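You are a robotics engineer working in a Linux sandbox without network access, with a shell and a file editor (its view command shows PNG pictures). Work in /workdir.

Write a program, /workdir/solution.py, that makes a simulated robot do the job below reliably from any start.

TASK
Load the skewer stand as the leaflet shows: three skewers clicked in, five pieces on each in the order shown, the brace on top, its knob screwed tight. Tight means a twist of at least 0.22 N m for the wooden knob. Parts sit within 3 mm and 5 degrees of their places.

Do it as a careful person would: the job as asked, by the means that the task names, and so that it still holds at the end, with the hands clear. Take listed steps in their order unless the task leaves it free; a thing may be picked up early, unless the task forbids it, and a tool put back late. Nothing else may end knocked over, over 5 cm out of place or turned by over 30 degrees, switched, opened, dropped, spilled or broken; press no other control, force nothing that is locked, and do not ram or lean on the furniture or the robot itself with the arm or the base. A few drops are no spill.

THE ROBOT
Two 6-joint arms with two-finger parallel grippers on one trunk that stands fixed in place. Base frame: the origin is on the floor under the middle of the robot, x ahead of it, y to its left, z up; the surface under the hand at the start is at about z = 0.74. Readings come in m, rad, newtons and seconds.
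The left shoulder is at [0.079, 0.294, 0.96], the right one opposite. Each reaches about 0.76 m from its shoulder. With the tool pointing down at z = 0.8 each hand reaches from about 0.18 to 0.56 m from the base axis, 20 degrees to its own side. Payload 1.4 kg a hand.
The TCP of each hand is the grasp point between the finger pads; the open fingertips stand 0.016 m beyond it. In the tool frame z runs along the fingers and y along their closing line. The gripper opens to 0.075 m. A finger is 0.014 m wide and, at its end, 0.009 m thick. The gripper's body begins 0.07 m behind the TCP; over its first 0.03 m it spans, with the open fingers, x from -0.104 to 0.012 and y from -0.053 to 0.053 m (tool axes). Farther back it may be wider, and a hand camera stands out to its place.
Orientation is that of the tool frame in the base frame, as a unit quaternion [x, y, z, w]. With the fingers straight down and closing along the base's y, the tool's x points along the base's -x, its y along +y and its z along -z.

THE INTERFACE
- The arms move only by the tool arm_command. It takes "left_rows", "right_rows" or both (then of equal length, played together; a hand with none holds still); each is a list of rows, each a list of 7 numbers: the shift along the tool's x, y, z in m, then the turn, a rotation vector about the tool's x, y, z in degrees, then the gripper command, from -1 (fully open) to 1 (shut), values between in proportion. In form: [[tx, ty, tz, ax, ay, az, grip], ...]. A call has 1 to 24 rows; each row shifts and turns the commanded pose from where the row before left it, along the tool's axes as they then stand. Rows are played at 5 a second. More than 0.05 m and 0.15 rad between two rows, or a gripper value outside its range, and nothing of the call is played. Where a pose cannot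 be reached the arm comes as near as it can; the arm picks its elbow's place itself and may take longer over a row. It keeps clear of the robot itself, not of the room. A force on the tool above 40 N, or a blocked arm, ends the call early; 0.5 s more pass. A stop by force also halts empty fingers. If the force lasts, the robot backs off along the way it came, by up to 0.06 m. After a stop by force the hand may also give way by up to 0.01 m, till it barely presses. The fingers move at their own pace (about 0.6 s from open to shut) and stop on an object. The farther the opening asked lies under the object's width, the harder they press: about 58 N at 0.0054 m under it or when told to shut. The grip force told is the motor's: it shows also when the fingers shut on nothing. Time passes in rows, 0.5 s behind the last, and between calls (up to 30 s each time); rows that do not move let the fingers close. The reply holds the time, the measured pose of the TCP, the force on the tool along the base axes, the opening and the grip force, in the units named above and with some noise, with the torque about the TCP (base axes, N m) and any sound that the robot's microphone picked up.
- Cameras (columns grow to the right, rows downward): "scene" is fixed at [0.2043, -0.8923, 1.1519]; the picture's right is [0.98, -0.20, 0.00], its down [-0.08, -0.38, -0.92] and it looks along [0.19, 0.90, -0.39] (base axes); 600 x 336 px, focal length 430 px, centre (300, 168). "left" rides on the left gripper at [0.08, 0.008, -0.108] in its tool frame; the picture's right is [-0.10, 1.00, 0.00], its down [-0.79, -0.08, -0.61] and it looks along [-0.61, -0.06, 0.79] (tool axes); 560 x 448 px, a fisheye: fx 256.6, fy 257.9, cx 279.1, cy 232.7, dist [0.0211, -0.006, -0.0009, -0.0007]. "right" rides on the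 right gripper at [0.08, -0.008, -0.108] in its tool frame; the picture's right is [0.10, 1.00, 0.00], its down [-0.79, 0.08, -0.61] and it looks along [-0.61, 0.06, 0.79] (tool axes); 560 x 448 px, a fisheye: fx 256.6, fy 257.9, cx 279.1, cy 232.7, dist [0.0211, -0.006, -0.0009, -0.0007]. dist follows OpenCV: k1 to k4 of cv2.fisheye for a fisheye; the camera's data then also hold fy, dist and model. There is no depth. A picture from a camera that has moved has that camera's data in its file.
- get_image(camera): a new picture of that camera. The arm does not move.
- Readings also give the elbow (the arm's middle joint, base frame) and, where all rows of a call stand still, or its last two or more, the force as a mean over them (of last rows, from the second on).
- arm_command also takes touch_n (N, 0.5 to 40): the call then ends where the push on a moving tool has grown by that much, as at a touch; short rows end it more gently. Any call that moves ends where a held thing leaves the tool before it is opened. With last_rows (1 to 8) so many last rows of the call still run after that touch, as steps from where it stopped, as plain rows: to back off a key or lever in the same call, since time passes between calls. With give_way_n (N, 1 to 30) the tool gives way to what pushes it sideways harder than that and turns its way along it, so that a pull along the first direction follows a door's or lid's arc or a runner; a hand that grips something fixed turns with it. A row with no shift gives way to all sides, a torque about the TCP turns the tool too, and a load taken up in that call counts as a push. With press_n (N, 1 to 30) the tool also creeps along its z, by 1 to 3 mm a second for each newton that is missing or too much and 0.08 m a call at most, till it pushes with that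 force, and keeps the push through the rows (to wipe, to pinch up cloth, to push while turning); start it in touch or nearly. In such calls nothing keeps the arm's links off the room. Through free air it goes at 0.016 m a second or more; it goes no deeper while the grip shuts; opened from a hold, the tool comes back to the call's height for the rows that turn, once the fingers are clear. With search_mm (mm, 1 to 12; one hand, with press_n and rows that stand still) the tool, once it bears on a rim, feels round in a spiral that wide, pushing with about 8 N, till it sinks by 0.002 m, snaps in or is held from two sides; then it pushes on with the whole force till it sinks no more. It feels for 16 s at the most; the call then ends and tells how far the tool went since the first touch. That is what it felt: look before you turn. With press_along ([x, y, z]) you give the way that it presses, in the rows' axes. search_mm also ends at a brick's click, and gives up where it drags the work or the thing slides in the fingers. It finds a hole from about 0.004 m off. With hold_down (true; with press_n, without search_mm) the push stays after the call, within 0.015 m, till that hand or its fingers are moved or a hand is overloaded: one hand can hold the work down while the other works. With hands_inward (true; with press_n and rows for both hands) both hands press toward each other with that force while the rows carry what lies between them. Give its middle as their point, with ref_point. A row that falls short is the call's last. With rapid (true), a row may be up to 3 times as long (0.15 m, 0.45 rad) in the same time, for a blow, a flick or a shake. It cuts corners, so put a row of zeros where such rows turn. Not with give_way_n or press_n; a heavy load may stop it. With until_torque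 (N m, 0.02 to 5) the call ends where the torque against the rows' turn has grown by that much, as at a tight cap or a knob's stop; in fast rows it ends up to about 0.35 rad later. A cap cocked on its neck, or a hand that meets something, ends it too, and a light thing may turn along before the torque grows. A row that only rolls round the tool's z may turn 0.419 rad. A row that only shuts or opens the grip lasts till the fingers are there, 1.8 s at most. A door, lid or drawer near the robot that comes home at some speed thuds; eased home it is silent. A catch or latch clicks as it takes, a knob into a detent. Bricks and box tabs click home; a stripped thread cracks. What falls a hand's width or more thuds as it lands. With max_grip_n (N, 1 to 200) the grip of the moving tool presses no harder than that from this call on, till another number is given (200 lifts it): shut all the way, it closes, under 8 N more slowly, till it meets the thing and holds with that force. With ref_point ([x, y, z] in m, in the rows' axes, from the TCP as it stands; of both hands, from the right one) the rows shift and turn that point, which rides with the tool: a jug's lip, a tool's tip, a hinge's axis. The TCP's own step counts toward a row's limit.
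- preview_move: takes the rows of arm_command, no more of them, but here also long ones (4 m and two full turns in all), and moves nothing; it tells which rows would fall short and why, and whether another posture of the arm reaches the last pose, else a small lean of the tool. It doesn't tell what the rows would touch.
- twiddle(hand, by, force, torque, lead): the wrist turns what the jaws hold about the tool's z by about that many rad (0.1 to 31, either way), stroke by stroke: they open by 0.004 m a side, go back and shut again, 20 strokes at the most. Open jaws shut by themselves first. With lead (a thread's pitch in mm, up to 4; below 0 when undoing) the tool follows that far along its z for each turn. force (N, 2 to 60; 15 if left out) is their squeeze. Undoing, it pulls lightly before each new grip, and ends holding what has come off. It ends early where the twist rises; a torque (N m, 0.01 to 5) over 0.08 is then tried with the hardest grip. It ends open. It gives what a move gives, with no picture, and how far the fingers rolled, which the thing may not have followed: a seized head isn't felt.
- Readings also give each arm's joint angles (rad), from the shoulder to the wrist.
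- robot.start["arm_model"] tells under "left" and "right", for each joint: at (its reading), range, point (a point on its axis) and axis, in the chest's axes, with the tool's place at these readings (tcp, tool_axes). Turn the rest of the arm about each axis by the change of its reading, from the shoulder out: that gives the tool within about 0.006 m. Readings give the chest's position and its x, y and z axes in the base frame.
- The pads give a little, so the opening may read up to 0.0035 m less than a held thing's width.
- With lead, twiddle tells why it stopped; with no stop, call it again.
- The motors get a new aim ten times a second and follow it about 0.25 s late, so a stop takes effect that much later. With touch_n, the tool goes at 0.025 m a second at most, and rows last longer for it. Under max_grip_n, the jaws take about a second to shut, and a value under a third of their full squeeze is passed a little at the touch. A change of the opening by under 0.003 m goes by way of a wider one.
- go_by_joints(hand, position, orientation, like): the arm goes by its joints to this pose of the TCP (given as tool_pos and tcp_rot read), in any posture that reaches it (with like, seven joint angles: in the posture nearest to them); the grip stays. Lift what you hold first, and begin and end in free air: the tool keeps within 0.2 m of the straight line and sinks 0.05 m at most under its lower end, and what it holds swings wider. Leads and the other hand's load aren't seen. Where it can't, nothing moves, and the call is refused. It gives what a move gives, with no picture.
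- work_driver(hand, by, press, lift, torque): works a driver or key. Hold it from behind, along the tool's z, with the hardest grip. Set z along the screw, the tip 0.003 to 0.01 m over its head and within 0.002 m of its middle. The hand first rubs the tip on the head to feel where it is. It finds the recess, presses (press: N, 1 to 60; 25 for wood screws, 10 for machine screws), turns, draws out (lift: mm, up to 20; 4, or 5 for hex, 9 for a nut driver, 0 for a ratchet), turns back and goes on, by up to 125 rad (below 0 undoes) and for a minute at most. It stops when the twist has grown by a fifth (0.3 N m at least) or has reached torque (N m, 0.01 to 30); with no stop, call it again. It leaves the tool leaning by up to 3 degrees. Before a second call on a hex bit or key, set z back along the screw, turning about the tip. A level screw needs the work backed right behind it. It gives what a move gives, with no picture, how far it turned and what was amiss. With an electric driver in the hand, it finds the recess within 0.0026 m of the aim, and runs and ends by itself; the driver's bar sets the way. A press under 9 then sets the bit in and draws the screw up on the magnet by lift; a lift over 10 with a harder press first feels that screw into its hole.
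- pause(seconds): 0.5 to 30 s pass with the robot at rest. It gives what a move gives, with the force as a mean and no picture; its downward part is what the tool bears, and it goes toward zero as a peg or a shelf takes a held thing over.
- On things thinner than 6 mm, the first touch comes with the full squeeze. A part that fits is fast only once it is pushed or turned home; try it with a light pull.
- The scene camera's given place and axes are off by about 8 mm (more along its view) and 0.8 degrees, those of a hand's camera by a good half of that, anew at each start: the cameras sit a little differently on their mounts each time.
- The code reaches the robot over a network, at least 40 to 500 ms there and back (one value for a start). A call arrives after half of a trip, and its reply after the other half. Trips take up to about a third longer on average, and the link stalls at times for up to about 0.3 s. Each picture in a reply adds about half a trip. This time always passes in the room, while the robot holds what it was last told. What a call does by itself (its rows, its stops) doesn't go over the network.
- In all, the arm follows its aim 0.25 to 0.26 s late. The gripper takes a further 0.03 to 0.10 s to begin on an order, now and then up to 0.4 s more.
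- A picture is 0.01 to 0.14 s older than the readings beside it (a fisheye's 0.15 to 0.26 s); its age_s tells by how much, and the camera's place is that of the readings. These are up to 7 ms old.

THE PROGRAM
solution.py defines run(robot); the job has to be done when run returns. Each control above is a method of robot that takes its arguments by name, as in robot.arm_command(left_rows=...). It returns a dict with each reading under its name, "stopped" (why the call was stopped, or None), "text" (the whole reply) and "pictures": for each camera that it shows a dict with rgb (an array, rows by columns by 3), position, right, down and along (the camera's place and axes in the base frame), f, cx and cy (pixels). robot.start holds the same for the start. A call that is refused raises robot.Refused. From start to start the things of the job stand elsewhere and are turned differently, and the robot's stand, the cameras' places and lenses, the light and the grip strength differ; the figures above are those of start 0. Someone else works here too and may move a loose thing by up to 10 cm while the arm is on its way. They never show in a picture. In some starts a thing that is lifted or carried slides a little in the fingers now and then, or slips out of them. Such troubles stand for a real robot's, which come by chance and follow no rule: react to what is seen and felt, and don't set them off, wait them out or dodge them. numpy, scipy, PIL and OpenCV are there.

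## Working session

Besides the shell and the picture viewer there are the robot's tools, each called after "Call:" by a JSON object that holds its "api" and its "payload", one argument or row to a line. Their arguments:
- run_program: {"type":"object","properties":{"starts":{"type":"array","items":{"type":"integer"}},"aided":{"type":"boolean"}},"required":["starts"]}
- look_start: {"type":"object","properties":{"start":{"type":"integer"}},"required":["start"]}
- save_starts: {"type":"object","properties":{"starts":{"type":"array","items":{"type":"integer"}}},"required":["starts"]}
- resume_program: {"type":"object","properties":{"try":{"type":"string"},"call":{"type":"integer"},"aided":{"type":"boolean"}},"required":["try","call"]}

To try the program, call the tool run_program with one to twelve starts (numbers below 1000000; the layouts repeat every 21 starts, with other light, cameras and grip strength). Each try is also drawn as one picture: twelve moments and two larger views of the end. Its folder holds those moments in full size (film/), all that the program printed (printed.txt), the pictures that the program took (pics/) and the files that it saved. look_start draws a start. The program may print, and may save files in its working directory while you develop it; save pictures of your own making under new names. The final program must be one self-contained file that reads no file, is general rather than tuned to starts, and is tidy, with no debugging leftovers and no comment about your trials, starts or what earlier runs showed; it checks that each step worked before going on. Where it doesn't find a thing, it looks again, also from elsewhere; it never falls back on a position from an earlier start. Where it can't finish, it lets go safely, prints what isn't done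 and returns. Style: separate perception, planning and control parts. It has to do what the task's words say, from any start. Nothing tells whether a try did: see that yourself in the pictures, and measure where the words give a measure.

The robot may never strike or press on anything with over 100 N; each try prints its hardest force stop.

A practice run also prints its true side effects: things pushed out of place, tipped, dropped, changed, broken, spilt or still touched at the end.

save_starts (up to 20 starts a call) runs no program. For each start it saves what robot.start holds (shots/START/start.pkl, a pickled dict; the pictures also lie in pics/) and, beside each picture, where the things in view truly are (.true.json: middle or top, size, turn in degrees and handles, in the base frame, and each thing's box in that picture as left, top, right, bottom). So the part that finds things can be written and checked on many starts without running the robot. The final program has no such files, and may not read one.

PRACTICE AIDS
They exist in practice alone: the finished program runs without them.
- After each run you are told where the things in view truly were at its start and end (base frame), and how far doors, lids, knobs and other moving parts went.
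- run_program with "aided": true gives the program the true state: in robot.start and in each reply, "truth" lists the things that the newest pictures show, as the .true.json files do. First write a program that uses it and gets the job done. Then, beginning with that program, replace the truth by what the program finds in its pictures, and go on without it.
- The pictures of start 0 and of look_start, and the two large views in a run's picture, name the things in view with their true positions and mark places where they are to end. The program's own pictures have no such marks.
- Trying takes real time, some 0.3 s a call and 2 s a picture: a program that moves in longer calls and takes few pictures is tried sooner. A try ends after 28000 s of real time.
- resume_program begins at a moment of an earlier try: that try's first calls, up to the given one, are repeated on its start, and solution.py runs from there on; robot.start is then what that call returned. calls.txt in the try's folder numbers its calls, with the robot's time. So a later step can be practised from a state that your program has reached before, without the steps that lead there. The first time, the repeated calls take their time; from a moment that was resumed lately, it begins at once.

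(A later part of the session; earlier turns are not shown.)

```bash
cd /workdir/dev; wc -l m*.py rec.py build.sh; cat build.sh; cat m1_geom.py m2_kin.py
```

```text
   141 m1_geom.py
    98 m2_kin.py
   309 m3_view.py
   631 m4_things.py
   358 m5_plan.py
   203 m6_arm.py
   411 m7_job.py
    65 rec.py
     5 build.sh
  2221 total
#!/bin/bash
# build.sh dev [extra dev files...]: modules + recorder + extras -> solution.py;  build.sh: the final program
cd /workdir/dev
if [ $# -gt 0 ]; then shift; cat m[0-9]*.py rec.py "$@" > ../solution.py; else cat m[0-9]*.py | grep -v '#DEV$' > ../solution.py; fi
python -m py_compile ../solution.py && wc -l ../solution.py
"""Loads the skewer stand: three skewers, five pieces on each, the brace and its knob.

Parts of this file: geometry, arm kinematics, perception, planning, control, and the job itself.
Lengths are in metres, angles in radians unless a name says otherwise.
"""
import collections
import contextlib
import copy
import itertools

import cv2
import numpy as np
from scipy.optimize import least_squares
from scipy.sparse.csgraph import dijkstra
from scipy.spatial.transform import Rotation

# ======================================================================================
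# Geometry
# ======================================================================================

MM = 0.001
DEG = np.pi / 180
UP = np.array([0.0, 0.0, 1.0])


def norm(v):
    return np.linalg.norm(v, axis=-1)


def unit(v):
    return v / (norm(v)[..., None] + 1e-12)


def ramp(x, lo, hi):
    """0 at lo, 1 at hi, flat beyond."""
    return np.clip((x - lo) / (hi - lo), 0, 1)


def wrap(angle, period=2 * np.pi):
    return (angle + period / 2) % period - period / 2


def heading(angle):
    return np.stack([np.cos(angle), np.sin(angle), np.zeros_like(angle, float)], -1)


def bearing(v):
    return np.arctan2(v[..., 1], v[..., 0])


def angle_between(a, b):
    return np.arccos(np.clip(np.sum(unit(a) * unit(b), -1), -1, 1))


def turn(vector):
    """Rotation matrices of rotation vectors."""
    vector = np.array(vector, float)
    return cv2.Rodrigues(vector)[0] if vector.ndim == 1 else Rotation.from_rotvec(vector).as_matrix()


def turn_vector(R):
    return Rotation.from_matrix(R).as_rotvec()


def turn_onto(a, b):
    """The smallest rotation that takes direction a to direction b."""
    return turn(unit(np.cross(a, b)) * angle_between(a, b))


def about(axis, angle):
    """Rotation matrices about the x, y or z axis (0, 1, 2) for an array of angles."""
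    i, j = (axis + 1) % 3, (axis + 2) % 3
    R = np.zeros(np.shape(angle) + (3, 3))
    R[..., axis, axis] = 1
    R[..., i, i] = R[..., j, j] = np.cos(angle)
    R[..., j, i] = np.sin(angle)
    R[..., i, j] = -R[..., j, i]
    return R


def apply(R, v):
    return (R @ np.asarray(v, float)[..., None])[..., 0]


def nearest_rotation(M):
    U, _, V = np.linalg.svd(np.asarray(M, float))
    return U @ V


def leaning(azimuth, tilt):
    """Tool axes with a level closing line, the fingers pointing down and by tilt toward azimuth."""
    return about(2, azimuth) @ about(1, -np.asarray(tilt)) @ np.diag([-1.0, 1.0, -1.0])


class Pose:
    """A place p and axes R; both may carry leading array dimensions."""

    def __init__(self, p, R=None):
        self.p = np.array(p, float)
        self.R = np.eye(3) if R is None else np.array(R, float)
        if self.p.shape[:-1] != self.R.shape[:-2]:
            self.p, self.R = self.p + 0 * self.R[..., 0], self.R + 0 * self.p[..., None]

    def __matmul__(self, other):
        return Pose(self.p + apply(self.R, other.p), self.R @ other.R)

    def __getitem__(self, index):
        index = np.index_exp[index]
        return Pose(self.p[index + np.index_exp[:]], self.R[index + np.index_exp[:, :]])

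    def inverse(self):
        Rt = np.swapaxes(self.R, -1, -2)
        return Pose(-apply(Rt, self.p), Rt)

    def points(self, local):
        return np.asarray(local) @ np.swapaxes(self.R, -1, -2) + self.p[..., None, :]

    def point(self, local):
        return self.p + apply(self.R, local)

    def shifted(self, shift):
        return Pose(self.p + shift, self.R)

    def nudged(self, x):
        """Shifted by x[:3] and turned in place by the rotation vector x[3:6]."""
        return Pose(self.p + x[..., :3], turn(x[..., 3:6]) @ self.R)

    def toward(self, other, fractions):
        """Poses on the straight way to other."""
        f = np.asarray(fractions)[:, None]
        return self.nudged(f * np.r_[other.p - self.p, turn_vector(other.R @ self.R.T)])

    @property
    def axis(self):
        return self.R[..., 2]


def stack(poses):
    return Pose([pose.p for pose in poses], [pose.R for pose in poses])


# ======================================================================================
# Arm kinematics
# ======================================================================================

class Kinematics:
    """Closed-form kinematics of one arm, with a model of how its true pose differs from its readings."""

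    JOINT_AXES = (2, 1, 1, 1, 0, 2)
    SQUARE = np.array([0, 0, np.pi / 2, np.pi / 2, np.pi / 2, 0])
    ERROR_SPREAD = np.r_[np.array([1.5, 1.5, 1.5, 2.5, 2.5, 4.0, 0.3, 0.3, 0.8]) * DEG, [10 * MM] * 3]

    def __init__(self, model, chest):
        self.joints = [i for i, axis in enumerate(model["axis"]) if any(axis)]
        at, limits, points, axes = (np.array(model[k], float)[self.joints]
                                    for k in ("at", "range", "point", "axis"))
        self.low, self.high = limits.T
        self.start = Pose(model["tcp"] + chest, nearest_rotation(np.transpose(model["tool_axes"])))
        carried, hinge, self.sign = Pose(np.zeros(3)), [], np.ones(6)
        for i in range(6):
            hinge.append(carried.point(points[i] + chest))
            self.sign[i] = np.sign(apply(carried.R, axes[i])[self.JOINT_AXES[i]])
            R = turn(unit(axes[i]) * (self.SQUARE[i] - at[i]))
            carried = carried @ Pose((np.eye(3) - R) @ (points[i] + chest), R)
        tool = carried @ self.start
        wrist = np.array([hinge[5][0], hinge[5][1], hinge[4][2]])
        self.base = hinge[0]
        self.links = np.diff([*hinge[:4], wrist], axis=0) * [1, 0, 1]
        self.flange = Pose(tool.p - wrist, tool.R)
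        self.error = np.zeros(len(self.ERROR_SPREAD))

    def _plane(self, q):
        """Joint turns, and shoulder, elbow, forearm's end and wrist in the arm's upright plane."""
        t = (q - self.SQUARE) * self.sign
        pitch = np.concatenate([0 * t[..., :1], np.cumsum(t[..., 1:4], -1)], -1)
        return t, pitch[..., 3], np.cumsum(apply(about(1, pitch), self.links), -2)

    @staticmethod
    def stretch(q):
        """From 0 for a well bent elbow to 1 for one so straight that the arm no longer follows its commands closely."""
        return ramp(q[..., 2], 0.95, 0.55)

    def forward(self, q):
        t, pitch, corners = self._plane(q)
        swing = about(2, t[..., 0])
        R = swing @ about(1, pitch) @ about(0, t[..., 4]) @ about(2, t[..., 5])
        return Pose(self.base + apply(swing, corners[..., 3, :]), R) @ self.flange

    def forearm(self, q):
        """Points along the forearm and the wrist."""
        t, _, corners = self._plane(q)
        blend = np.array([[0, 0.5, 0.5, 0], [0, 0.25, 0.75, 0], [0, 0, 1, 0], [0, 0, 0, 1]])
        return Pose(self.base + self.error[9:], about(2, t[..., 0])).points(blend @ corners)

    def inverse(self, tool):
        """Joint angles for tool poses, and how far inside its limits each posture is (below 0: out of reach)."""
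        wrist = tool @ self.flange.inverse()
        swing = bearing(wrist.p - self.base)
        M = about(2, -swing) @ wrist.R
        pitch = np.arctan2(M[..., 0, 2], M[..., 2, 2])
        side = -np.arcsin(np.clip(M[..., 1, 2], -1, 1))
        roll = np.arctan2(M[..., 1, 0], M[..., 1, 1])
        d = apply(about(2, -swing), wrist.p - self.base) - self.links[0] - apply(about(1, pitch), self.links[3])
        upper, fore, span = norm(self.links[1]), norm(self.links[2]), norm(d)
        bend = np.arccos(np.clip((span ** 2 - upper ** 2 - fore ** 2) / (2 * upper * fore), -1, 1))
        rest = np.arctan2(self.links[1:3, 0], self.links[1:3, 2])
        shoulder = (np.arctan2(d[..., 0], d[..., 2]) - rest[0]
                    - np.arctan2(fore * np.sin(bend), upper + fore * np.cos(bend)))
        elbow = bend - rest[1] + rest[0]
        t = np.stack([swing, shoulder, elbow, pitch - shoulder - elbow, side, roll], -1)
        q = self.SQUARE + wrap(t) * self.sign
        room = np.minimum(q - self.low, self.high - q).min(-1)
        return q, np.minimum(room, 8 * (upper + fore - span))

    def play(self, q, error=None):
        """True joint angles minus readings: fixed offsets, and sag under the arm's own weight."""
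        error = self.error if error is None else error
        _, pitch, corners = self._plane(q)
        out = corners[..., 0]
        hand = out[..., 3] - 0.08 * np.sin(pitch)
        centres = np.stack([(out[..., 0] + out[..., 1]) / 2, (out[..., 1] + out[..., 2]) / 2, hand], -1)
        weights = np.triu([[14.0, 10.0, 15.0]] * 3)
        torque = ((centres[..., None, :] - out[..., :3, None]) * weights).sum(-1) - [7.0, 5.5, 0.8]
        sag = np.zeros(np.shape(q))
        sag[..., 1:4] = torque * error[6:9] * self.sign[1:4]
        return error[:6] + sag

    def true_pose(self, q, error=None):
        error = self.error if error is None else error
        return self.forward(q + self.play(q, error)).shifted(error[9:])

    def readings_for(self, tool):
        """The readings at which the tool truly has the given poses, and the room left to the limits."""
        q, room = self.inverse(tool.shifted(-self.error[9:]))
        q = q - self.play(q - self.play(q))
        return q, np.minimum(np.minimum(room + 0.05, self.inverse(self.forward(q))[1]),
                             np.where(room < 0, room, np.inf))
```

```bash
cd /workdir/dev; cat m3_view.py
```

```text
# ======================================================================================
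# Perception: pictures, outlines and model fitting
# ======================================================================================

IMAGE_RADIUS = 270
ANCHOR = np.array([0, 0, 10 * MM])
FINGER_OUTLINE = np.array([[-31.1, 0.7, -13.4], [-17.9, -0.3, 1.0], [-5.7, -0.7, 12.3], [-4.1, -0.7, 14.0],
                           [4.8, -0.5, 14.0], [6.3, 1.5, 15.6], [5.3, 5.4, -1.3], [5.7, 7.0, -11.6],
                           [5.2, 16.6, -33.7]]) * MM
FINGER_ROOT = np.array([[-75, 0, -52], [5, 0, -45], [5, 28, -55]]) * MM


def sample(image, uv):
    flat = np.asarray(uv, np.float32).reshape(-1, 2)
    pad = -len(flat) % 256
    grid = np.pad(flat, ((0, pad), (0, 0))).reshape(-1, 256, 2)
    values = cv2.remap(image, grid, None, cv2.INTER_LINEAR).reshape((-1,) + image.shape[2:])
    return values[:len(flat)].reshape(np.shape(uv)[:-1] + image.shape[2:])


def blank(mask, rim):
    rim = rim.round().astype(np.int32)
    cv2.fillPoly(mask, [rim], 0)
    cv2.polylines(mask, [rim], True, 0, 3)


def camera_pose(picture):
    axes = np.transpose([picture["right"], picture["down"], picture["along"]])
    return Pose(picture["position"], nearest_rotation(axes))


class View:
    """One fisheye picture of a hand camera: its optics, its pose and its colour classes."""

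    def __init__(self, picture, kin, q, mount, gap):
        self.image = np.asarray(picture["rgb"], np.float32)
        self.focal = np.array([picture["f"], picture["fy"]])
        self.centre = np.array([picture["cx"], picture["cy"]])
        self.bend = np.r_[picture["dist"][::-1], 1.0]
        self.kin, self.q, self.gap = kin, q, gap
        grey = self.image[385:445, 230:330].mean((0, 1))
        level = np.log(cv2.GaussianBlur(self.image, (0, 0), 0.7) + 3) - np.log(grey + 3)
        red, yellow = level[..., 0] - level[..., 1], level[..., 1] - level[..., 2] - 0.02
        self.hue, self.chroma, self.light = np.arctan2(yellow, red) / DEG, np.hypot(red, yellow), level.mean(2)
        self.classes = {}
        self.remount(mount)

    def remount(self, mount):
        self.mount, self.pose = mount, self.kin.true_pose(self.q) @ mount
        self.free = self._past_the_gripper()

    def _past_the_gripper(self):
        free = np.zeros(self.light.shape, np.uint8)
        cv2.circle(free, tuple(int(c) for c in self.centre), IMAGE_RADIUS, 1, -1)
        free[:3], free[338:] = 0, 0
        for side in (-1, 1):
            finger = (np.vstack([FINGER_OUTLINE, FINGER_ROOT]) + [0, self.gap / 2, 0]) * [1, side, 1]
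            blank(free, cv2.convexHull(self.pixels(self.mount.inverse().points(finger)).astype(np.float32)))
        return free.astype(np.float32)

    def without(self, bodies):
        """This view, with whatever the convex bodies cover left out."""
        view = copy.copy(self)
        view.free = self.free.copy()
        for body in bodies:
            rim = silhouette(self, Pose(np.zeros(3)), body)[1]
            if norm(rim - self.centre).min() < IMAGE_RADIUS:
                blank(view.free, rim)
        return view

    @property
    def tool(self):
        return self.pose @ self.mount.inverse()

    def pixels(self, local):
        off_axis = norm(local[..., :2]) + 1e-12
        angle = np.arctan2(off_axis, local[..., 2])
        radius = angle * np.polyval(self.bend, np.minimum(angle, 1.3) ** 2)
        return local[..., :2] * (radius / off_axis)[..., None] * self.focal + self.centre

    def project(self, points):
        return self.pixels((np.asarray(points) - self.pose.p) @ self.pose.R)

    def rays(self, uv):
        flat = (np.asarray(uv, float) - self.centre) / self.focal
        angle = radius = norm(flat) + 1e-12
        for _ in range(5):
            angle = radius / np.polyval(self.bend, angle ** 2)
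        local = np.concatenate([flat * (np.sin(angle) / radius)[..., None], np.cos(angle)[..., None]], -1)
        return local @ self.pose.R.T

    def on_level(self, uv, height):
        """Where the rays through uv meet the level plane at height."""
        rays, eye = self.rays(uv), self.pose.p
        return eye + rays * ((height - eye[2]) / np.minimum(rays[..., 2], -0.02))[..., None]

    def sees(self, points):
        return sample(self.free, self.project(points)) > 0.99

    def at(self, name, points):
        return sample(self.colour(name), self.project(points))

    def colour(self, name):
        """How much each pixel looks like the named material, from 0 to 1."""
        if name not in self.classes:
            self.classes[name] = MATERIALS[name](self).astype(np.float32)
        return self.classes[name]

    def tinted(self, hues, chromas):
        return ramp(self.hue, *hues[:2]) * ramp(self.hue, *hues[:1:-1]) * ramp(self.chroma, *chromas)

    def skin(self, pixels):
        """The hue and the chroma of the patch that the pixels span, apart from where it is dazzling or glossy."""
        hull = cv2.fillConvexPoly(np.zeros_like(self.free), cv2.convexHull(pixels.astype(np.int32)), 1)
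        inside = hull * self.free > 0
        if not inside.any():
            return np.nan, np.nan
        peak = self.image[inside].max(1)
        return np.median(self.hue[inside][peak <= max(250, np.percentile(peak, 15))]), np.percentile(self.chroma[inside], 80)

    def blobs(self, name, least=12):
        """The pixels of each patch of a material."""
        mask = (self.colour(name) * self.free > 0.5).astype(np.uint8)
        count, labels, stats, _ = cv2.connectedComponentsWithStats(mask, connectivity=4)
        return [np.argwhere(labels[y:y + h, x:x + w] == i)[:, ::-1] + [x, y]
                for i, (x, y, w, h, area) in enumerate(stats) if i and area >= least]


def light_wood(view):
    """The wooden board has the table's hue, but is more golden than the table, even in a glare."""
    wooden = view.tinted((38, 45, 64, 72), (0.1, 0.14))
    golden = np.log(np.maximum(view.chroma * np.sin(view.hue * DEG), 0.01)) + 0.5 * view.light
    return wooden * ramp(golden - np.median(np.r_[golden[wooden * view.free > 0.5], 0]), 0.14, 0.32)


MATERIALS = {
    "onion": lambda v: v.tinted((-80, -60, -8, 4), (0.10, 0.2)),
    "pork": lambda v: v.tinted((-5, 5, 28, 38), (0.12, 0.22)) * ramp(v.chroma, 0.56, 0.44),
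    "sausage": lambda v: v.tinted((-5, 5, 30, 40), (0.28, 0.42)),
    "pickle": lambda v: v.tinted((78, 86, 115, 130), (0.22, 0.42)),
    "pineapple": lambda v: v.tinted((60, 68, 84, 90), (0.3, 0.55)),
    "brass": lambda v: v.tinted((50, 62, 86, 95), (0.3, 0.7)),
    "dark": lambda v: ramp(v.chroma, 0.24, 0.12) * ramp(v.light, 0.55, 0.3),
    "steel": lambda v: ramp(v.chroma, 0.25, 0.13) * ramp(v.light, -0.1, 0.2),
    "white": lambda v: ramp(v.chroma, 0.24, 0.16) * ramp(v.light, 0.6, 0.9),
    "wood": light_wood,
    "knob": lambda v: v.tinted((22, 28, 42, 47), (0.3, 0.4)),
    "shade": lambda v: -v.light,
}


def lathe(*profile, corners=36):
    """Points on a body of revolution given as (radius, height) pairs in mm."""
    circle = heading(np.arange(corners) * 2 * np.pi / corners)
    return np.vstack([radius * circle + height * UP for radius, height in profile]) * MM


def slab(length, width, corner, *profile):
    """Points on a box with rounded corners; profile gives (inset, height) pairs, all in mm."""
    angles = (np.arange(4)[:, None] + np.linspace(0, 1, 7)).ravel() * np.pi / 2
    centres = np.repeat([[1, 1, 0], [-1, 1, 0], [-1, -1, 0], [1, -1, 0]], 7, 0) * [length / 2 - corner,
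                                                                                width / 2 - corner, 0]
    return np.vstack([centres + (corner - inset) * heading(angles) + height * UP for inset, height in profile]) * MM


# A convex part of a thing. Only its outline above floor counts; with no material, any edge will do.
Part = collections.namedtuple("Part", "material body floor", defaults=[-1.0])


def silhouette(view, pose, body, spacing=3.0):
    """Evenly spaced points of a convex body on its outline, their pixels and outward normals."""
    eye = pose.inverse() @ view.pose
    sight = body - eye.p
    along = unit(sight.mean(0))
    across = unit(np.cross(along, eye.R[:, 1]))
    flat = sight @ np.stack([across, np.cross(along, across)], 1) / np.maximum(sight @ along, 1e-3)[:, None]
    first = body[cv2.convexHull((flat * 1000).astype(np.float32), returnPoints=False)[:, 0]]
    loop = np.vstack([first, first[:1]])
    into_camera = eye.inverse()
    run = np.r_[0, np.cumsum(norm(np.diff(view.pixels(into_camera.points(loop)), axis=0)) + 1e-9)]
    at = np.linspace(0, run[-1], int(np.clip(run[-1] / spacing, 16, 140)), endpoint=False) + 1e-3
    points, ahead = (np.stack([np.interp(s, run, c) for c in loop.T], 1) for s in (at, at + 0.01))
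    uv = view.pixels(into_camera.points(points))
    normal = unit((view.pixels(into_camera.points(ahead)) - uv)[:, ::-1] * [1, -1])
    return points, uv, normal * np.sign(np.sum(normal * (uv - uv.mean(0))))


def find_edges(view, material, uv, normal, reach):
    """Where the material ends along each normal, to a fraction of a pixel, and whether it does."""
    steps = np.arange(-reach - 3, reach + 3.01, 0.5)
    line = uv[:, None] + normal[:, None] * steps[:, None]
    k = np.arange(6, len(steps) - 6)
    if material:
        total = np.cumsum(np.pad(sample(view.colour(material), line), ((0, 0), (1, 0))), 1)
        drop = (total[:, k] - total[:, k - 6] - total[:, k + 7] + total[:, k + 1]) / 6
    else:
        level = np.log(sample(view.image, line) + 20)
        drop = np.tanh(2.5 * norm(level[:, k - 2] - level[:, k + 2]))
    best = np.argmax(drop - 0.25 * (steps[k] / reach) ** 2, 1)
    found, offset = drop[np.arange(len(uv)), best] > 0.3, steps[k][best]
    for _ in range(2):
        across = offset[:, None] + np.arange(-3, 3.01, 0.5)
        rgb = sample(view.image, uv[:, None] + normal[:, None] * across[..., None])
        inner, outer = rgb[:, :3].mean(1), rgb[:, -3:].mean(1)
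        contrast = np.sum((inner - outer) ** 2, 1) + 1e-6
        share = np.einsum("nsc,nc->ns", rgb[:, 2:-2] - outer[:, None], inner - outer) / contrast[:, None]
        offset = offset + np.clip(np.clip(share, 0, 1).sum(1) * 0.5 - 2.25, -1, 1) * (contrast > 100)
    return uv + normal * offset[:, None], found


def trace(view, pose, parts, reach):
    """Matches a thing's outline to the picture: its points, their edges, normals and which were found."""
    outlines = [silhouette(view, pose, part.body) for part in parts]
    heights = [part.body.mean(0) @ pose.R[2] for part in parts]
    matches = []
    for part, height, (points, uv, normal) in zip(parts, heights, outlines):
        shown = (sample(view.free, uv + 1.5 * normal) > 0.99) & (points[:, 2] > part.floor)
        for other, above, (_, rim, _) in zip(parts, heights, outlines):
            if other is not part and (above > height or other.material and other.material == part.material):
                rim = rim.astype(np.float32)
                shown &= [cv2.pointPolygonTest(rim, tuple(map(float, p)), False) < 0 for p in uv + 2 * normal]
        edge, found = find_edges(view, part.material, uv, normal, reach)
        matches.append((points[shown], edge[shown], normal[shown], found[shown]))
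    return [np.concatenate(column) for column in zip(*matches)]


def descend(misses, x, reach, edges):
    """Robust Gauss-Newton steps on x, whose prior is the unit normal; the first misses are in pixels."""
    for softness in (reach, reach / 2, reach / 4):
        miss = misses(x)
        slope = np.stack([misses(x + step) - miss for step in np.eye(len(x)) * 1e-4], 1) * 1e4
        weight = np.ones(len(miss))
        weight[:edges] = 1 / (1 + (miss[:edges] / softness) ** 2) / max(0.6, reach / 3) ** 2
        information = slope.T @ (slope * weight[:, None]) + np.eye(len(x))
        x = x - np.linalg.solve(information, slope.T @ (weight * miss) + x)
    return x, information


class Fit:
    """The parameters x of place(x) that lay a thing's outline on its edges in the views.

    spread is how far x is expected to lie from zero. support counts the outline points that lie on
    edges, agreement is their share of those in sight, and doubt the standard deviation of x.
    """

    def __init__(self, views, parts, place, spread, reaches=(5, 3, 2), start=0.0):
        spread = np.asarray(spread, float)
        scaled = start / spread
        for reach in reaches:
            matches = [trace(view, place(scaled * spread), parts, reach) for view in views]
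            found = np.concatenate([match[3] for match in matches])

            def misses(y):
                pose = place(y * spread)
                return np.concatenate([np.sum((view.project(pose.points(points)) - edge) * normal, 1)
                                       for view, (points, edge, normal, _) in zip(views, matches)])[found]

            scaled, information = descend(misses, scaled, reach, found.sum())
        self.x, self.pose = scaled * spread, place(scaled * spread)
        self.support = float(np.sum(np.exp(-(misses(scaled) / 1.2) ** 2)))
        self.agreement = self.support / max(len(found), 12)
        self.doubt = np.sqrt(np.diag(np.linalg.inv(information))) * spread


def fit_pose(views, parts, pose, spread, reaches=(5, 3, 2)):
    """Fits a thing near pose; spread is (level shift, height, tilt, turn about the vertical)."""
    return Fit(views, parts, pose.nudged, np.array(spread)[[0, 0, 1, 2, 2, 3]], reaches)


def track(view, parts, pose, frame, spread, glossy):
    """Refits a thing close to the camera; spread is how far it may have shifted and turned in frame.

    Its colour tells where it is across the line of sight. Gloss breaks up colours, so its size, which
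    tells the distance, is taken from plain edges, and so is the tilt of a glossy thing.
    """
    def place(x):
        return frame @ Pose(x[:3], turn(x[3:])) @ frame.inverse() @ pose

    sight = np.r_[unit(pose.p - view.pose.p) @ frame.R, 0, 0, 0]
    across = np.eye(6) - np.outer(sight, sight)
    rough = Fit([view], parts[:1] + [part for part in parts[1:] if part.material], lambda x: place(across @ x),
                np.r_[[5 * MM] * 3, [0.1 * DEG] * 2 if glossy else spread[3:5], spread[5]], (10, 4))
    fit = Fit([view], [part._replace(material=None) for part in parts], place, spread, (3, 2, 2), across @ rough.x)
    fit.agreement = min(fit.agreement, 2 * rough.agreement)
    return fit


def fit_mount(views):
    """Where the camera truly sits on the hand, from the outline of the open fingers."""
    counts = [5, 6, 4, 1, 1, 5, 4, 7]
    rim = np.array([(a + (b - a) * (i + 0.5) / n, b - a)
                    for a, b, n in zip(FINGER_OUTLINE, FINGER_OUTLINE[1:], counts) for i in range(n)])
    view, mirror = views[0], np.array([1, -1, 1])
    points = rim[:, 0] + [0, view.gap / 2, 0]
    points = view.mount.inverse().points(np.vstack([points, points * mirror]))
    ahead = points + 0.01 * np.vstack([rim[:, 1], -rim[:, 1] * mirror]) @ view.mount.R
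    normal = unit((view.pixels(ahead) - view.pixels(points))[:, ::-1] * [1, -1])
    shifts = np.mgrid[-12:13, -12:13, -21:22:3].reshape(3, -1).T * MM
    uv = view.pixels(points - shifts[:, None])
    score = sum(np.clip(sample(v.light, uv + 1.5 * normal) - sample(v.light, uv - 1.5 * normal), -0.1, 0.3).mean(1)
                for v in views)
    shift = shifts[score.argmax()]
    for reach in (3, 2):
        edges = [find_edges(v, "shade", view.pixels(points - shift), normal, reach) for v in views]
        shift = least_squares(lambda s: np.concatenate([np.sum((view.pixels(points - s) - edge) * normal, 1)[found]
                                                        for edge, found in edges]),
                              shift, loss="cauchy", f_scale=0.5, x_scale=MM).x
    return Pose(view.mount.point(shift), view.mount.R)
```

```bash
cd /workdir/dev; sed -n 1,330p m4_things.py
```

```text
# ======================================================================================
# Perception: the things on the table
# ======================================================================================

TABLE = 0.74
BOARD = 10 * MM

SOCKETS = 64 * MM * heading(np.array([180, 60, -60]) * DEG)
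SOCKET_TOP = 26.5 * MM
COLLAR_TOP = 30.5 * MM
SKEWER_LENGTH = 147 * MM
SHOULDER_TOP = 155.5 * MM
BRACE_TOP = 169.5 * MM
STUD_TOP = 182 * MM
TRAY = 5 * MM
RIM_PARTS = [Part("dark", lathe((107.8, 18.4), (99, 0), corners=120), 17.4 * MM)]
SOCKET_PARTS = [Part("brass", lathe((10.8, 5), (10.8, 26.4)) + at, 12 * MM) for at in SOCKETS]
POST_PARTS = [Part(None, lathe((4.9, 20), (4.9, 154.5)), 30 * MM), Part(None, lathe((10.1, 154.5), (10.1, 155.4))),
              Part(None, lathe((3.65, 155.4), (3.65, 181.9)))]
SHAFT = lathe((2.95, 0), (2.95, 136.6), (0.4, 146.8), corners=16)
PEG = Pose([-0.045, 0, 0.026])
BOARD_SIZES = {"white": (319.6, 209.7), "wood": (269.5, 189.7)}


def on_table(xy, yaw=0.0, height=0.0):
    return Pose([xy[0], xy[1], TABLE + height], about(2, yaw))


def board_parts(name):
    return [Part(name, slab(*BOARD_SIZES[name], 12, (0, 0), (0, 10)), 9 * MM)]


def spins(period):
    """Turns about a thing's axis that leave it looking the same; a period of 0 stands for a round thing."""
    return Pose(np.zeros(3), about(2, np.arange(0, 2 * np.pi - 0.01, period or 15 * DEG)))


class Kind:
    """A sort of loose thing, in its own frame with z along its axis.

    parts give its outline and holes what shows besides from close by, pucks (x, y, z, radius, half height)
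    enclose it, width is what the jaws span, tips the heights at which the fingertips may end, symmetry the turn
    after which it looks the same (0 if round), and skin the ranges of hue and chroma by which it is known.
    It can be gripped alike in each of the attitudes in sides, at the cost in skews.
    """

    def __init__(self, name, parts, pucks, width, tips, symmetry=0, skin=None, holes=()):
        self.name, self.parts, self.holes, self.symmetry, self.skin = name, parts, list(holes), symmetry * DEG, skin
        self.pucks, self.width, self.tips = np.array(pucks, float) * MM, width * MM, np.array(tips) * MM
        self.body = np.vstack([part.body for part in parts])
        self.height = np.ptp(self.body[:, 2])
        self.foot = (self.pucks[:, 2] - self.pucks[:, 4]).min() * UP
        self.opening = self.width + 14 * MM
        self.twins = self.sides = spins(self.symmetry)
        self.skews = 0.0

    def matches(self, view, pixels):
        """Whether the patch that the pixels span has this kind's skin."""
        hue, chroma = view.skin(pixels)
        return self.skin[0] < hue < self.skin[1] and self.skin[2] < chroma < self.skin[3]

    def close_up(self, view, pose):
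        """The parts that show from close by."""
        return self.parts + self.holes

    def like(self, pose, other):
        """Of the poses in which the thing looks the same as in pose, the one turned most like other."""
        twins = pose @ self.twins
        twin = twins[np.sum(twins.R * other.R, (1, 2)).argmax()]
        return twin if self.symmetry else Pose(twin.p, turn_onto(other.axis, twin.axis) @ other.R)


class Piece(Kind):
    """A piece of food: round or square with rounded edges, a hole along its axis, and alike at both ends."""

    def __init__(self, name, width, height, corner, edge, skin):
        rounding = [(edge, -height / 2), (0.3 * edge, 0.3 * edge - height / 2), (0, edge - height / 2)]
        body = slab(width, width, corner, *rounding, *[(inset, -z) for inset, z in rounding])
        super().__init__(name, [Part(name, body)], [(0, 0, 0, norm(body[:, :2]).max() / MM, height / 2)], width,
                         [z - height / 2 for z in (12, 8, 3.5) if height - z > 11], 90 * (corner < width / 2), skin)
        self.twins, self.sides = (Pose(np.zeros(3), np.vstack([R, about(0, np.pi) @ R])) for R in (self.twins.R, spins(0).R))
        spans = np.ptp(self.sides.inverse().points(body)[..., 1], axis=-1)
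        self.skews = 3 * ramp(spans - self.width, 0.5 * MM, 6.5 * MM)
        self.opening = max(self.opening, spans.max() + 10 * MM)

    def close_up(self, view, pose):
        facing = unit(view.pose.p - pose.p) @ pose.axis
        hole = Part(None, lathe((4.5, np.sign(facing) * self.height / 2 / MM)))
        return self.parts + [hole] * int(abs(facing) > 0.3)


PIECES = [Piece("onion", 34.7, 18, 17.35, 1.3, (-48, -15, 0.2, 1.5)),
          Piece("pork", 30.5, 27, 7.8, 2.0, (8, 28, 0.2, 0.44)),
          Piece("pickle", 29.0, 19, 14.5, 1.4, (86, 115, 0.45, 1.5)),
          Piece("sausage", 30.8, 23, 15.4, 1.2, (10, 30, 0.44, 1.2)),
          Piece("pineapple", 30.7, 20, 6.4, 2.2, (72, 85, 0.55, 1.5))]
SKEWER = Kind("skewer", [Part("steel", lathe((10.3, -0.6))), Part(None, SHAFT, 8 * MM)],
              [(0, 0, -2, 9.5, 2), (0, 0, -12, 5, 5)] + [(0, 0, z, 3, 10) for z in range(17, 138, 20)], 5.8, (90, 100))
BRACE_ARM = slab(44, 12.7, 0.1, (0, 5.1)) + [0.035, 0, 0]
BRACE = Kind("brace", [Part("steel", lathe((15.1, 14.2)))]
             + [Part("steel", BRACE_ARM @ about(2, bearing(at)).T) for at in SOCKETS]
             + [Part("steel", lathe((10.25, 5.9)) + at) for at in SOCKETS],
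             [(0, 0, 7, 15, 7)] + [(*at[:2] * f / MM, 3, 9.8, 3) for at in SOCKETS for f in (0.4, 0.7, 1)],
             29, (6.5,), 120,
             holes=[Part(None, lathe((4.7, 14.21)))] + [Part(None, lathe((4.3, 5.91)) + at) for at in SOCKETS])
KNOB = Kind("knob", [Part("knob", lathe((10.4, -12.3), (17.6, -6.4), (17.6, 4.3), (16.2, 6.4))),
                     Part(None, lathe((10.4, -27), (10.4, -12.3)))],
            [(0, 0, -1, 17.6, 7.4), (0, 0, -17.5, 10.4, 9.5)], 35, (-6,), 0, (32, 44, 0.4, 0.9))
WANTED = {SKEWER: 3, **{kind: 3 for kind in PIECES}, BRACE: 1, KNOB: 1}


class Thing:
    def __init__(self, kind, pose):
        self.kind, self.pose = kind, pose


class Load(Thing):
    """A thing in the jaws: its pose in the tool frame, that pose as it was taken, and whether it has bumped since."""

    def __init__(self, kind, pose, bumped=False):
        super().__init__(kind, pose)
        self.taken, self.bumped = pose, bumped


def guess_stand(view):
    """A rough pose of the stand, from brass sockets on a dark tray."""
    spots = []
    for blob in view.blobs("brass"):
        spot = view.on_level(blob.mean(0), TABLE + 0.018)
        around = spot + 0.03 * heading(np.arange(12) * np.pi / 6)
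        if 0.2 < spot[0] < 0.7 and abs(spot[1]) < 0.45 and view.at("dark", around).mean() > 0.6:
            spots.append(spot)
    disc = lathe((35, 18), (90, 18), corners=18)
    best, least = None, 0.75
    for a, b in itertools.permutations(spots, 2):
        if abs(norm(b - a) - norm(SOCKETS[1] - SOCKETS[0])) < 0.025:
            yaw = bearing(b - a) - bearing(SOCKETS[1] - SOCKETS[0])
            middle = (a + b) / 2 - about(2, yaw) @ (SOCKETS[0] + SOCKETS[1]) / 2
            pose = on_table(middle, wrap(yaw, 120 * DEG))
            points = pose.points(disc)
            score = view.at("dark", points)[view.sees(points)].sum() / max(view.sees(points).sum(), 20)
            if score > least:
                best, least = pose, score
    return best


def fit_from_afar(view, parts, pose, doubt, reaches):
    """A fixed thing in a picture whose own pose is uncertain by doubt (shift, turn)."""
    relative = view.pose.inverse() @ pose
    return Fit([view], parts, lambda x: view.pose.nudged(-x) @ relative, np.repeat(doubt, 3), reaches)


def plan_view(views, material, height, step):
    """A map of the table: grid points at a height, and how much they look like the material."""
    flat = np.mgrid[0.14:0.86:step, -0.70:0.52:step].transpose(1, 2, 0)
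    grid = np.dstack([flat, np.full(flat.shape[:2], TABLE + height)])
    total, weights = 0.0, 1e-9
    for view in views:
        uv, sight = view.project(grid), grid - view.pose.p
        weight = (sample(view.free, uv) > 0.99) * (sight[..., 2] / norm(sight) ** 2) ** 4
        total, weights = total + sample(view.colour(material), uv) * weight, weights + weight
    return grid, (total / weights).astype(np.float32)


def best_match(grid, plan, pattern, radius, yaws):
    """Where a pattern (a function of x and y: 1 on the material, -1 off it) suits a map best, and how well."""
    step = grid[1, 0, 0] - grid[0, 0, 0]
    count = int(radius / step)
    offsets = np.mgrid[-count:count + 1, -count:count + 1].transpose(1, 2, 0) * step
    best = (-np.inf, None)
    for yaw in yaws:
        wanted = pattern(*np.moveaxis(offsets @ about(2, yaw)[:2, :2], 2, 0))
        kernel = (wanted > 0) / np.sum(wanted > 0) - (wanted < 0) / np.sum(wanted < 0)
        score = cv2.filter2D(plan, -1, kernel.astype(np.float32), borderType=cv2.BORDER_CONSTANT)
        at = np.unravel_index(score.argmax(), score.shape)
        if score[at] > best[0]:
            best = (score[at], Pose(grid[at], about(2, yaw)))
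    return best


def find_board(views, name):
    half = np.array(BOARD_SIZES[name]) * MM / 2

    def pattern(x, y):
        outside = np.maximum(abs(x) - half[0], abs(y) - half[1])
        return -np.sign(outside) * (abs(outside) < 0.03)

    score, pose = best_match(*plan_view(views, name, BOARD, 0.004), pattern, norm(half + 0.03),
                             np.arange(-90, 90, 3) * DEG)
    fit = fit_pose(views, board_parts(name), pose.shifted(-BOARD * UP), (0.01, 1e-5, 1e-5, 3 * DEG), (8, 4))
    return fit.pose if score > 0.4 else None


def find_leaflet(views, stand):
    """The middle of the leaflet's foot, the edge of the paper beyond the stand."""
    grid, plan = plan_view(views, "white", 0.0, 0.004)
    ahead = grid - stand.p
    plan *= (abs(ahead[..., 0] - 0.24) < 0.14) & (abs(ahead[..., 1]) < 0.4)
    return best_match(grid, plan, lambda x, y: np.sign(x) * (abs(x) < 0.016) * (abs(y) < 0.21), 0.22,
                      np.arange(-30, 31, 2) * DEG)[1]


def find_brace(views):
    def pattern(x, y):
        along, across = (np.stack([x, y], -1) @ axes[:, :2].T / 0.064 for axes in (SOCKETS, np.cross(UP, SOCKETS)))
        outside = np.hypot(along - np.clip(along, 0, 0.066), across).min(-1) - 0.006
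        return (outside < 0) * 1.0 - ((outside > 0.006) & (outside < 0.02))

    guesses = [best_match(*plan_view(views, "steel", height, 0.003), pattern, 0.095, np.arange(0, 120, 5) * DEG)[1]
               for height in (0.011, 0.031)]
    fit = max((fit_pose(views, BRACE.parts, guess.shifted(-0.005 * UP), (0.005, 0.006, 6 * DEG, 5 * DEG), (7, 4, 3, 2))
               for guess in guesses), key=lambda fit: fit.support)
    return [Thing(BRACE, fit.pose)] if fit.agreement > 0.45 else []


def find_skewers(views, board):
    """The skewers that stand in the holder on the wooden board."""
    fits = [fit_pose(views, SKEWER.parts[:1], board @ Pose([0.1025, y, 0.0345]), (0.003, 1e-5, 1e-5, 1e-5), (4, 2))
            for y in (0.055, 0.0, -0.055)]
    return [Thing(SKEWER, fit.pose) for fit in fits if fit.agreement > 0.15]


def spot(view, kinds):
    """(kind, middle) for each patch that has the colour and about the size of a thing on the table."""
    spots = []
    for kind in kinds:
        for blob in view.blobs(kind.name, 30):
            at = view.on_level(blob.mean(0), TABLE + (0.022 if kind is KNOB else BOARD / 2 + kind.height / 2))
            if kind.matches(view, blob) and 0.16 < at[0] < 0.86 and abs(at[1]) < 0.7:
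                rim = silhouette(view, Pose(at), kind.parts[0].body)[1]
                size = len(blob) / cv2.contourArea(rim.astype(np.float32))
                if (0.25 if kind is KNOB else 0.5) < size < 1.5 and sample(view.free, rim).mean() > 0.85:
                    spots.append((kind, at))
    return spots


def gather(views, kinds, stand):
    """(kind, middle, views that show it) for each thing spotted, the best attested first."""
    groups = []
    for view in views:
        for kind, at in spot(view, kinds):
            if norm(stand.points(SOCKETS)[:, :2] - at[:2]).min() < 0.022:
                continue
            sight = at - view.pose.p
            entry = (at, (sight[2] / norm(sight) ** 2) ** 4, view)
            group = next((g for k, g in groups if k is kind and norm(g[0][0] - at) < 0.024), None)
            if group is None:
                groups.append((kind, [entry]))
            else:
                group.append(entry)
                group.sort(key=lambda e: -e[1])
    groups.sort(key=lambda item: -sum(e[1] ** 0.25 for e in item[1]))
    return [(kind, np.average([e[0] for e in group], 0, [e[1] for e in group]), [e[2] for e in group])
            for kind, group in groups]


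def hole_evidence(views, kind, pose):
    """How clearly a dark hole shows where a piece at pose would have one, from 0 to 1."""
    if kind not in PIECES:
        return 0.7
    evidence, weights = 0.0, 0.1
    for view in views:
        facing = unit(view.pose.p - pose.p) @ pose.axis
        z = np.sign(facing) * kind.height / 2 / MM
        hole, flesh = (view.at("shade", pose.points(lathe((r, z), corners=10))).mean() for r in (1.5, 8))
        weight = max(abs(facing) - 0.25, 0)
        evidence, weights = evidence + weight * np.clip((hole - flesh) / 0.4, 0, 1), weights + weight
    return evidence / weights


def fit_resting(views, kind, at, R, level, tilt_spread, reaches=(5, 3, 2)):
    """Fits a thing whose lowest point rests at level, starting from the attitude R."""
    def place(x):
        turned = turn(x[3:]) @ R
        return Pose([at[0] + x[0], at[1] + x[1], level + x[2] - (kind.body @ turned[2]).min()], turned)

    spread = [0.008, 0.008, 1.2 * MM, tilt_spread, tilt_spread, 25 * DEG]
    return Fit(views, kind.parts, place, spread, reaches)


def resting_poses(views, kind, at, levels, by_edge):
    """How a piece or the knob near at may lie: (score, pose) for flat, leaning and on its side, the best first."""
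    def best(attitudes, levels, tilt_spread, penalty):
        fits = [fit_resting(views, kind, start(level), R, level, tilt_spread) for R in attitudes for level in levels]
        scores = [fit.agreement + 0.3 * hole_evidence(views, kind, fit.pose) for fit in fits]
        return max(scores) - penalty, fits[np.argmax(scores)].pose

    def start(level):
        return at if len(views) > 1 else views[0].on_level(views[0].project(at), level + kind.height / 2)

    yaws = [about(2, yaw * DEG) for yaw in ((0, 30, 60) if kind.symmetry else (0,))]
    ways = [about(2, azimuth * DEG) for azimuth in range(0, 360, 45)]
    found = [best(yaws + [about(0, np.pi)] * (kind is KNOB), levels, 0.3 * DEG, 0.0)]
    if found[0][0] < 1.08:
        leaning_ = [way @ about(1, 25 * DEG) @ way.T @ found[0][1].R for way in ways[::2]]
        lying = [way @ about(1, 70 * DEG) for way in ways] if kind is KNOB else [way @ about(1, np.pi / 2) for way in ways[:4]]
        found += [best(leaning_, levels[:1], 15 * DEG, 0.07 if by_edge else 0.2), best(lying, levels, 3 * DEG, 0.07)]
    return sorted(found, key=lambda item: -item[0])


class Landmark:
    """A fixed outline for the bundle adjustment; spread is (level shift, height, tilt, turn)."""

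    def __init__(self, parts, pose, spread=(0.03, 1e-5, 1e-5, 10 * DEG)):
        self.parts, self.pose, self.spread = parts, pose, np.array(spread)[[0, 0, 1, 2, 2, 3]]


def adjust(views, landmarks, arms, reach, matches=None):
    """Bundle adjustment: the joint errors of the given arms, the views' poses and the landmarks' poses together."""
    if matches is None:
        matches = [(i, j, trace(view, mark.pose, mark.parts, reach))
                   for i, view in enumerate(views) for j, mark in enumerate(landmarks)]
    rows = [(np.full(found.sum(), i), np.full(found.sum(), j), points[found],
             unit(np.cross(*(views[i].rays(edge[found] + k * normal[found, ::-1] * [1, -1]) for k in (0, 1))))
             @ views[i].pose.R * views[i].focal[0])
            for i, j, (points, edge, normal, found) in matches if found.sum() > max(8, 0.5 * len(found))]
    if not rows:
        return
    seen_in, part_of, points, planes = (np.concatenate(column) for column in zip(*rows))
    q, mounts = np.array([view.q for view in views]), stack([view.mount for view in views])
    read = stack([view.kin.true_pose(view.q) for view in views])
    places, freedom = stack([mark.pose for mark in landmarks]), np.array([mark.spread for mark in landmarks])
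    slack = np.repeat([0.8 * MM, 0.15 * DEG], 3)
    sizes = np.cumsum([len(arms) * len(Kinematics.ERROR_SPREAD), 6 * len(views)])

    def unpack(x):
        errors, strays, moves = np.split(x, sizes)
        errors = errors.reshape(-1, len(Kinematics.ERROR_SPREAD)) * Kinematics.ERROR_SPREAD
        tools = Pose(read.p, read.R)
        for kin, error in zip(arms, errors):
```

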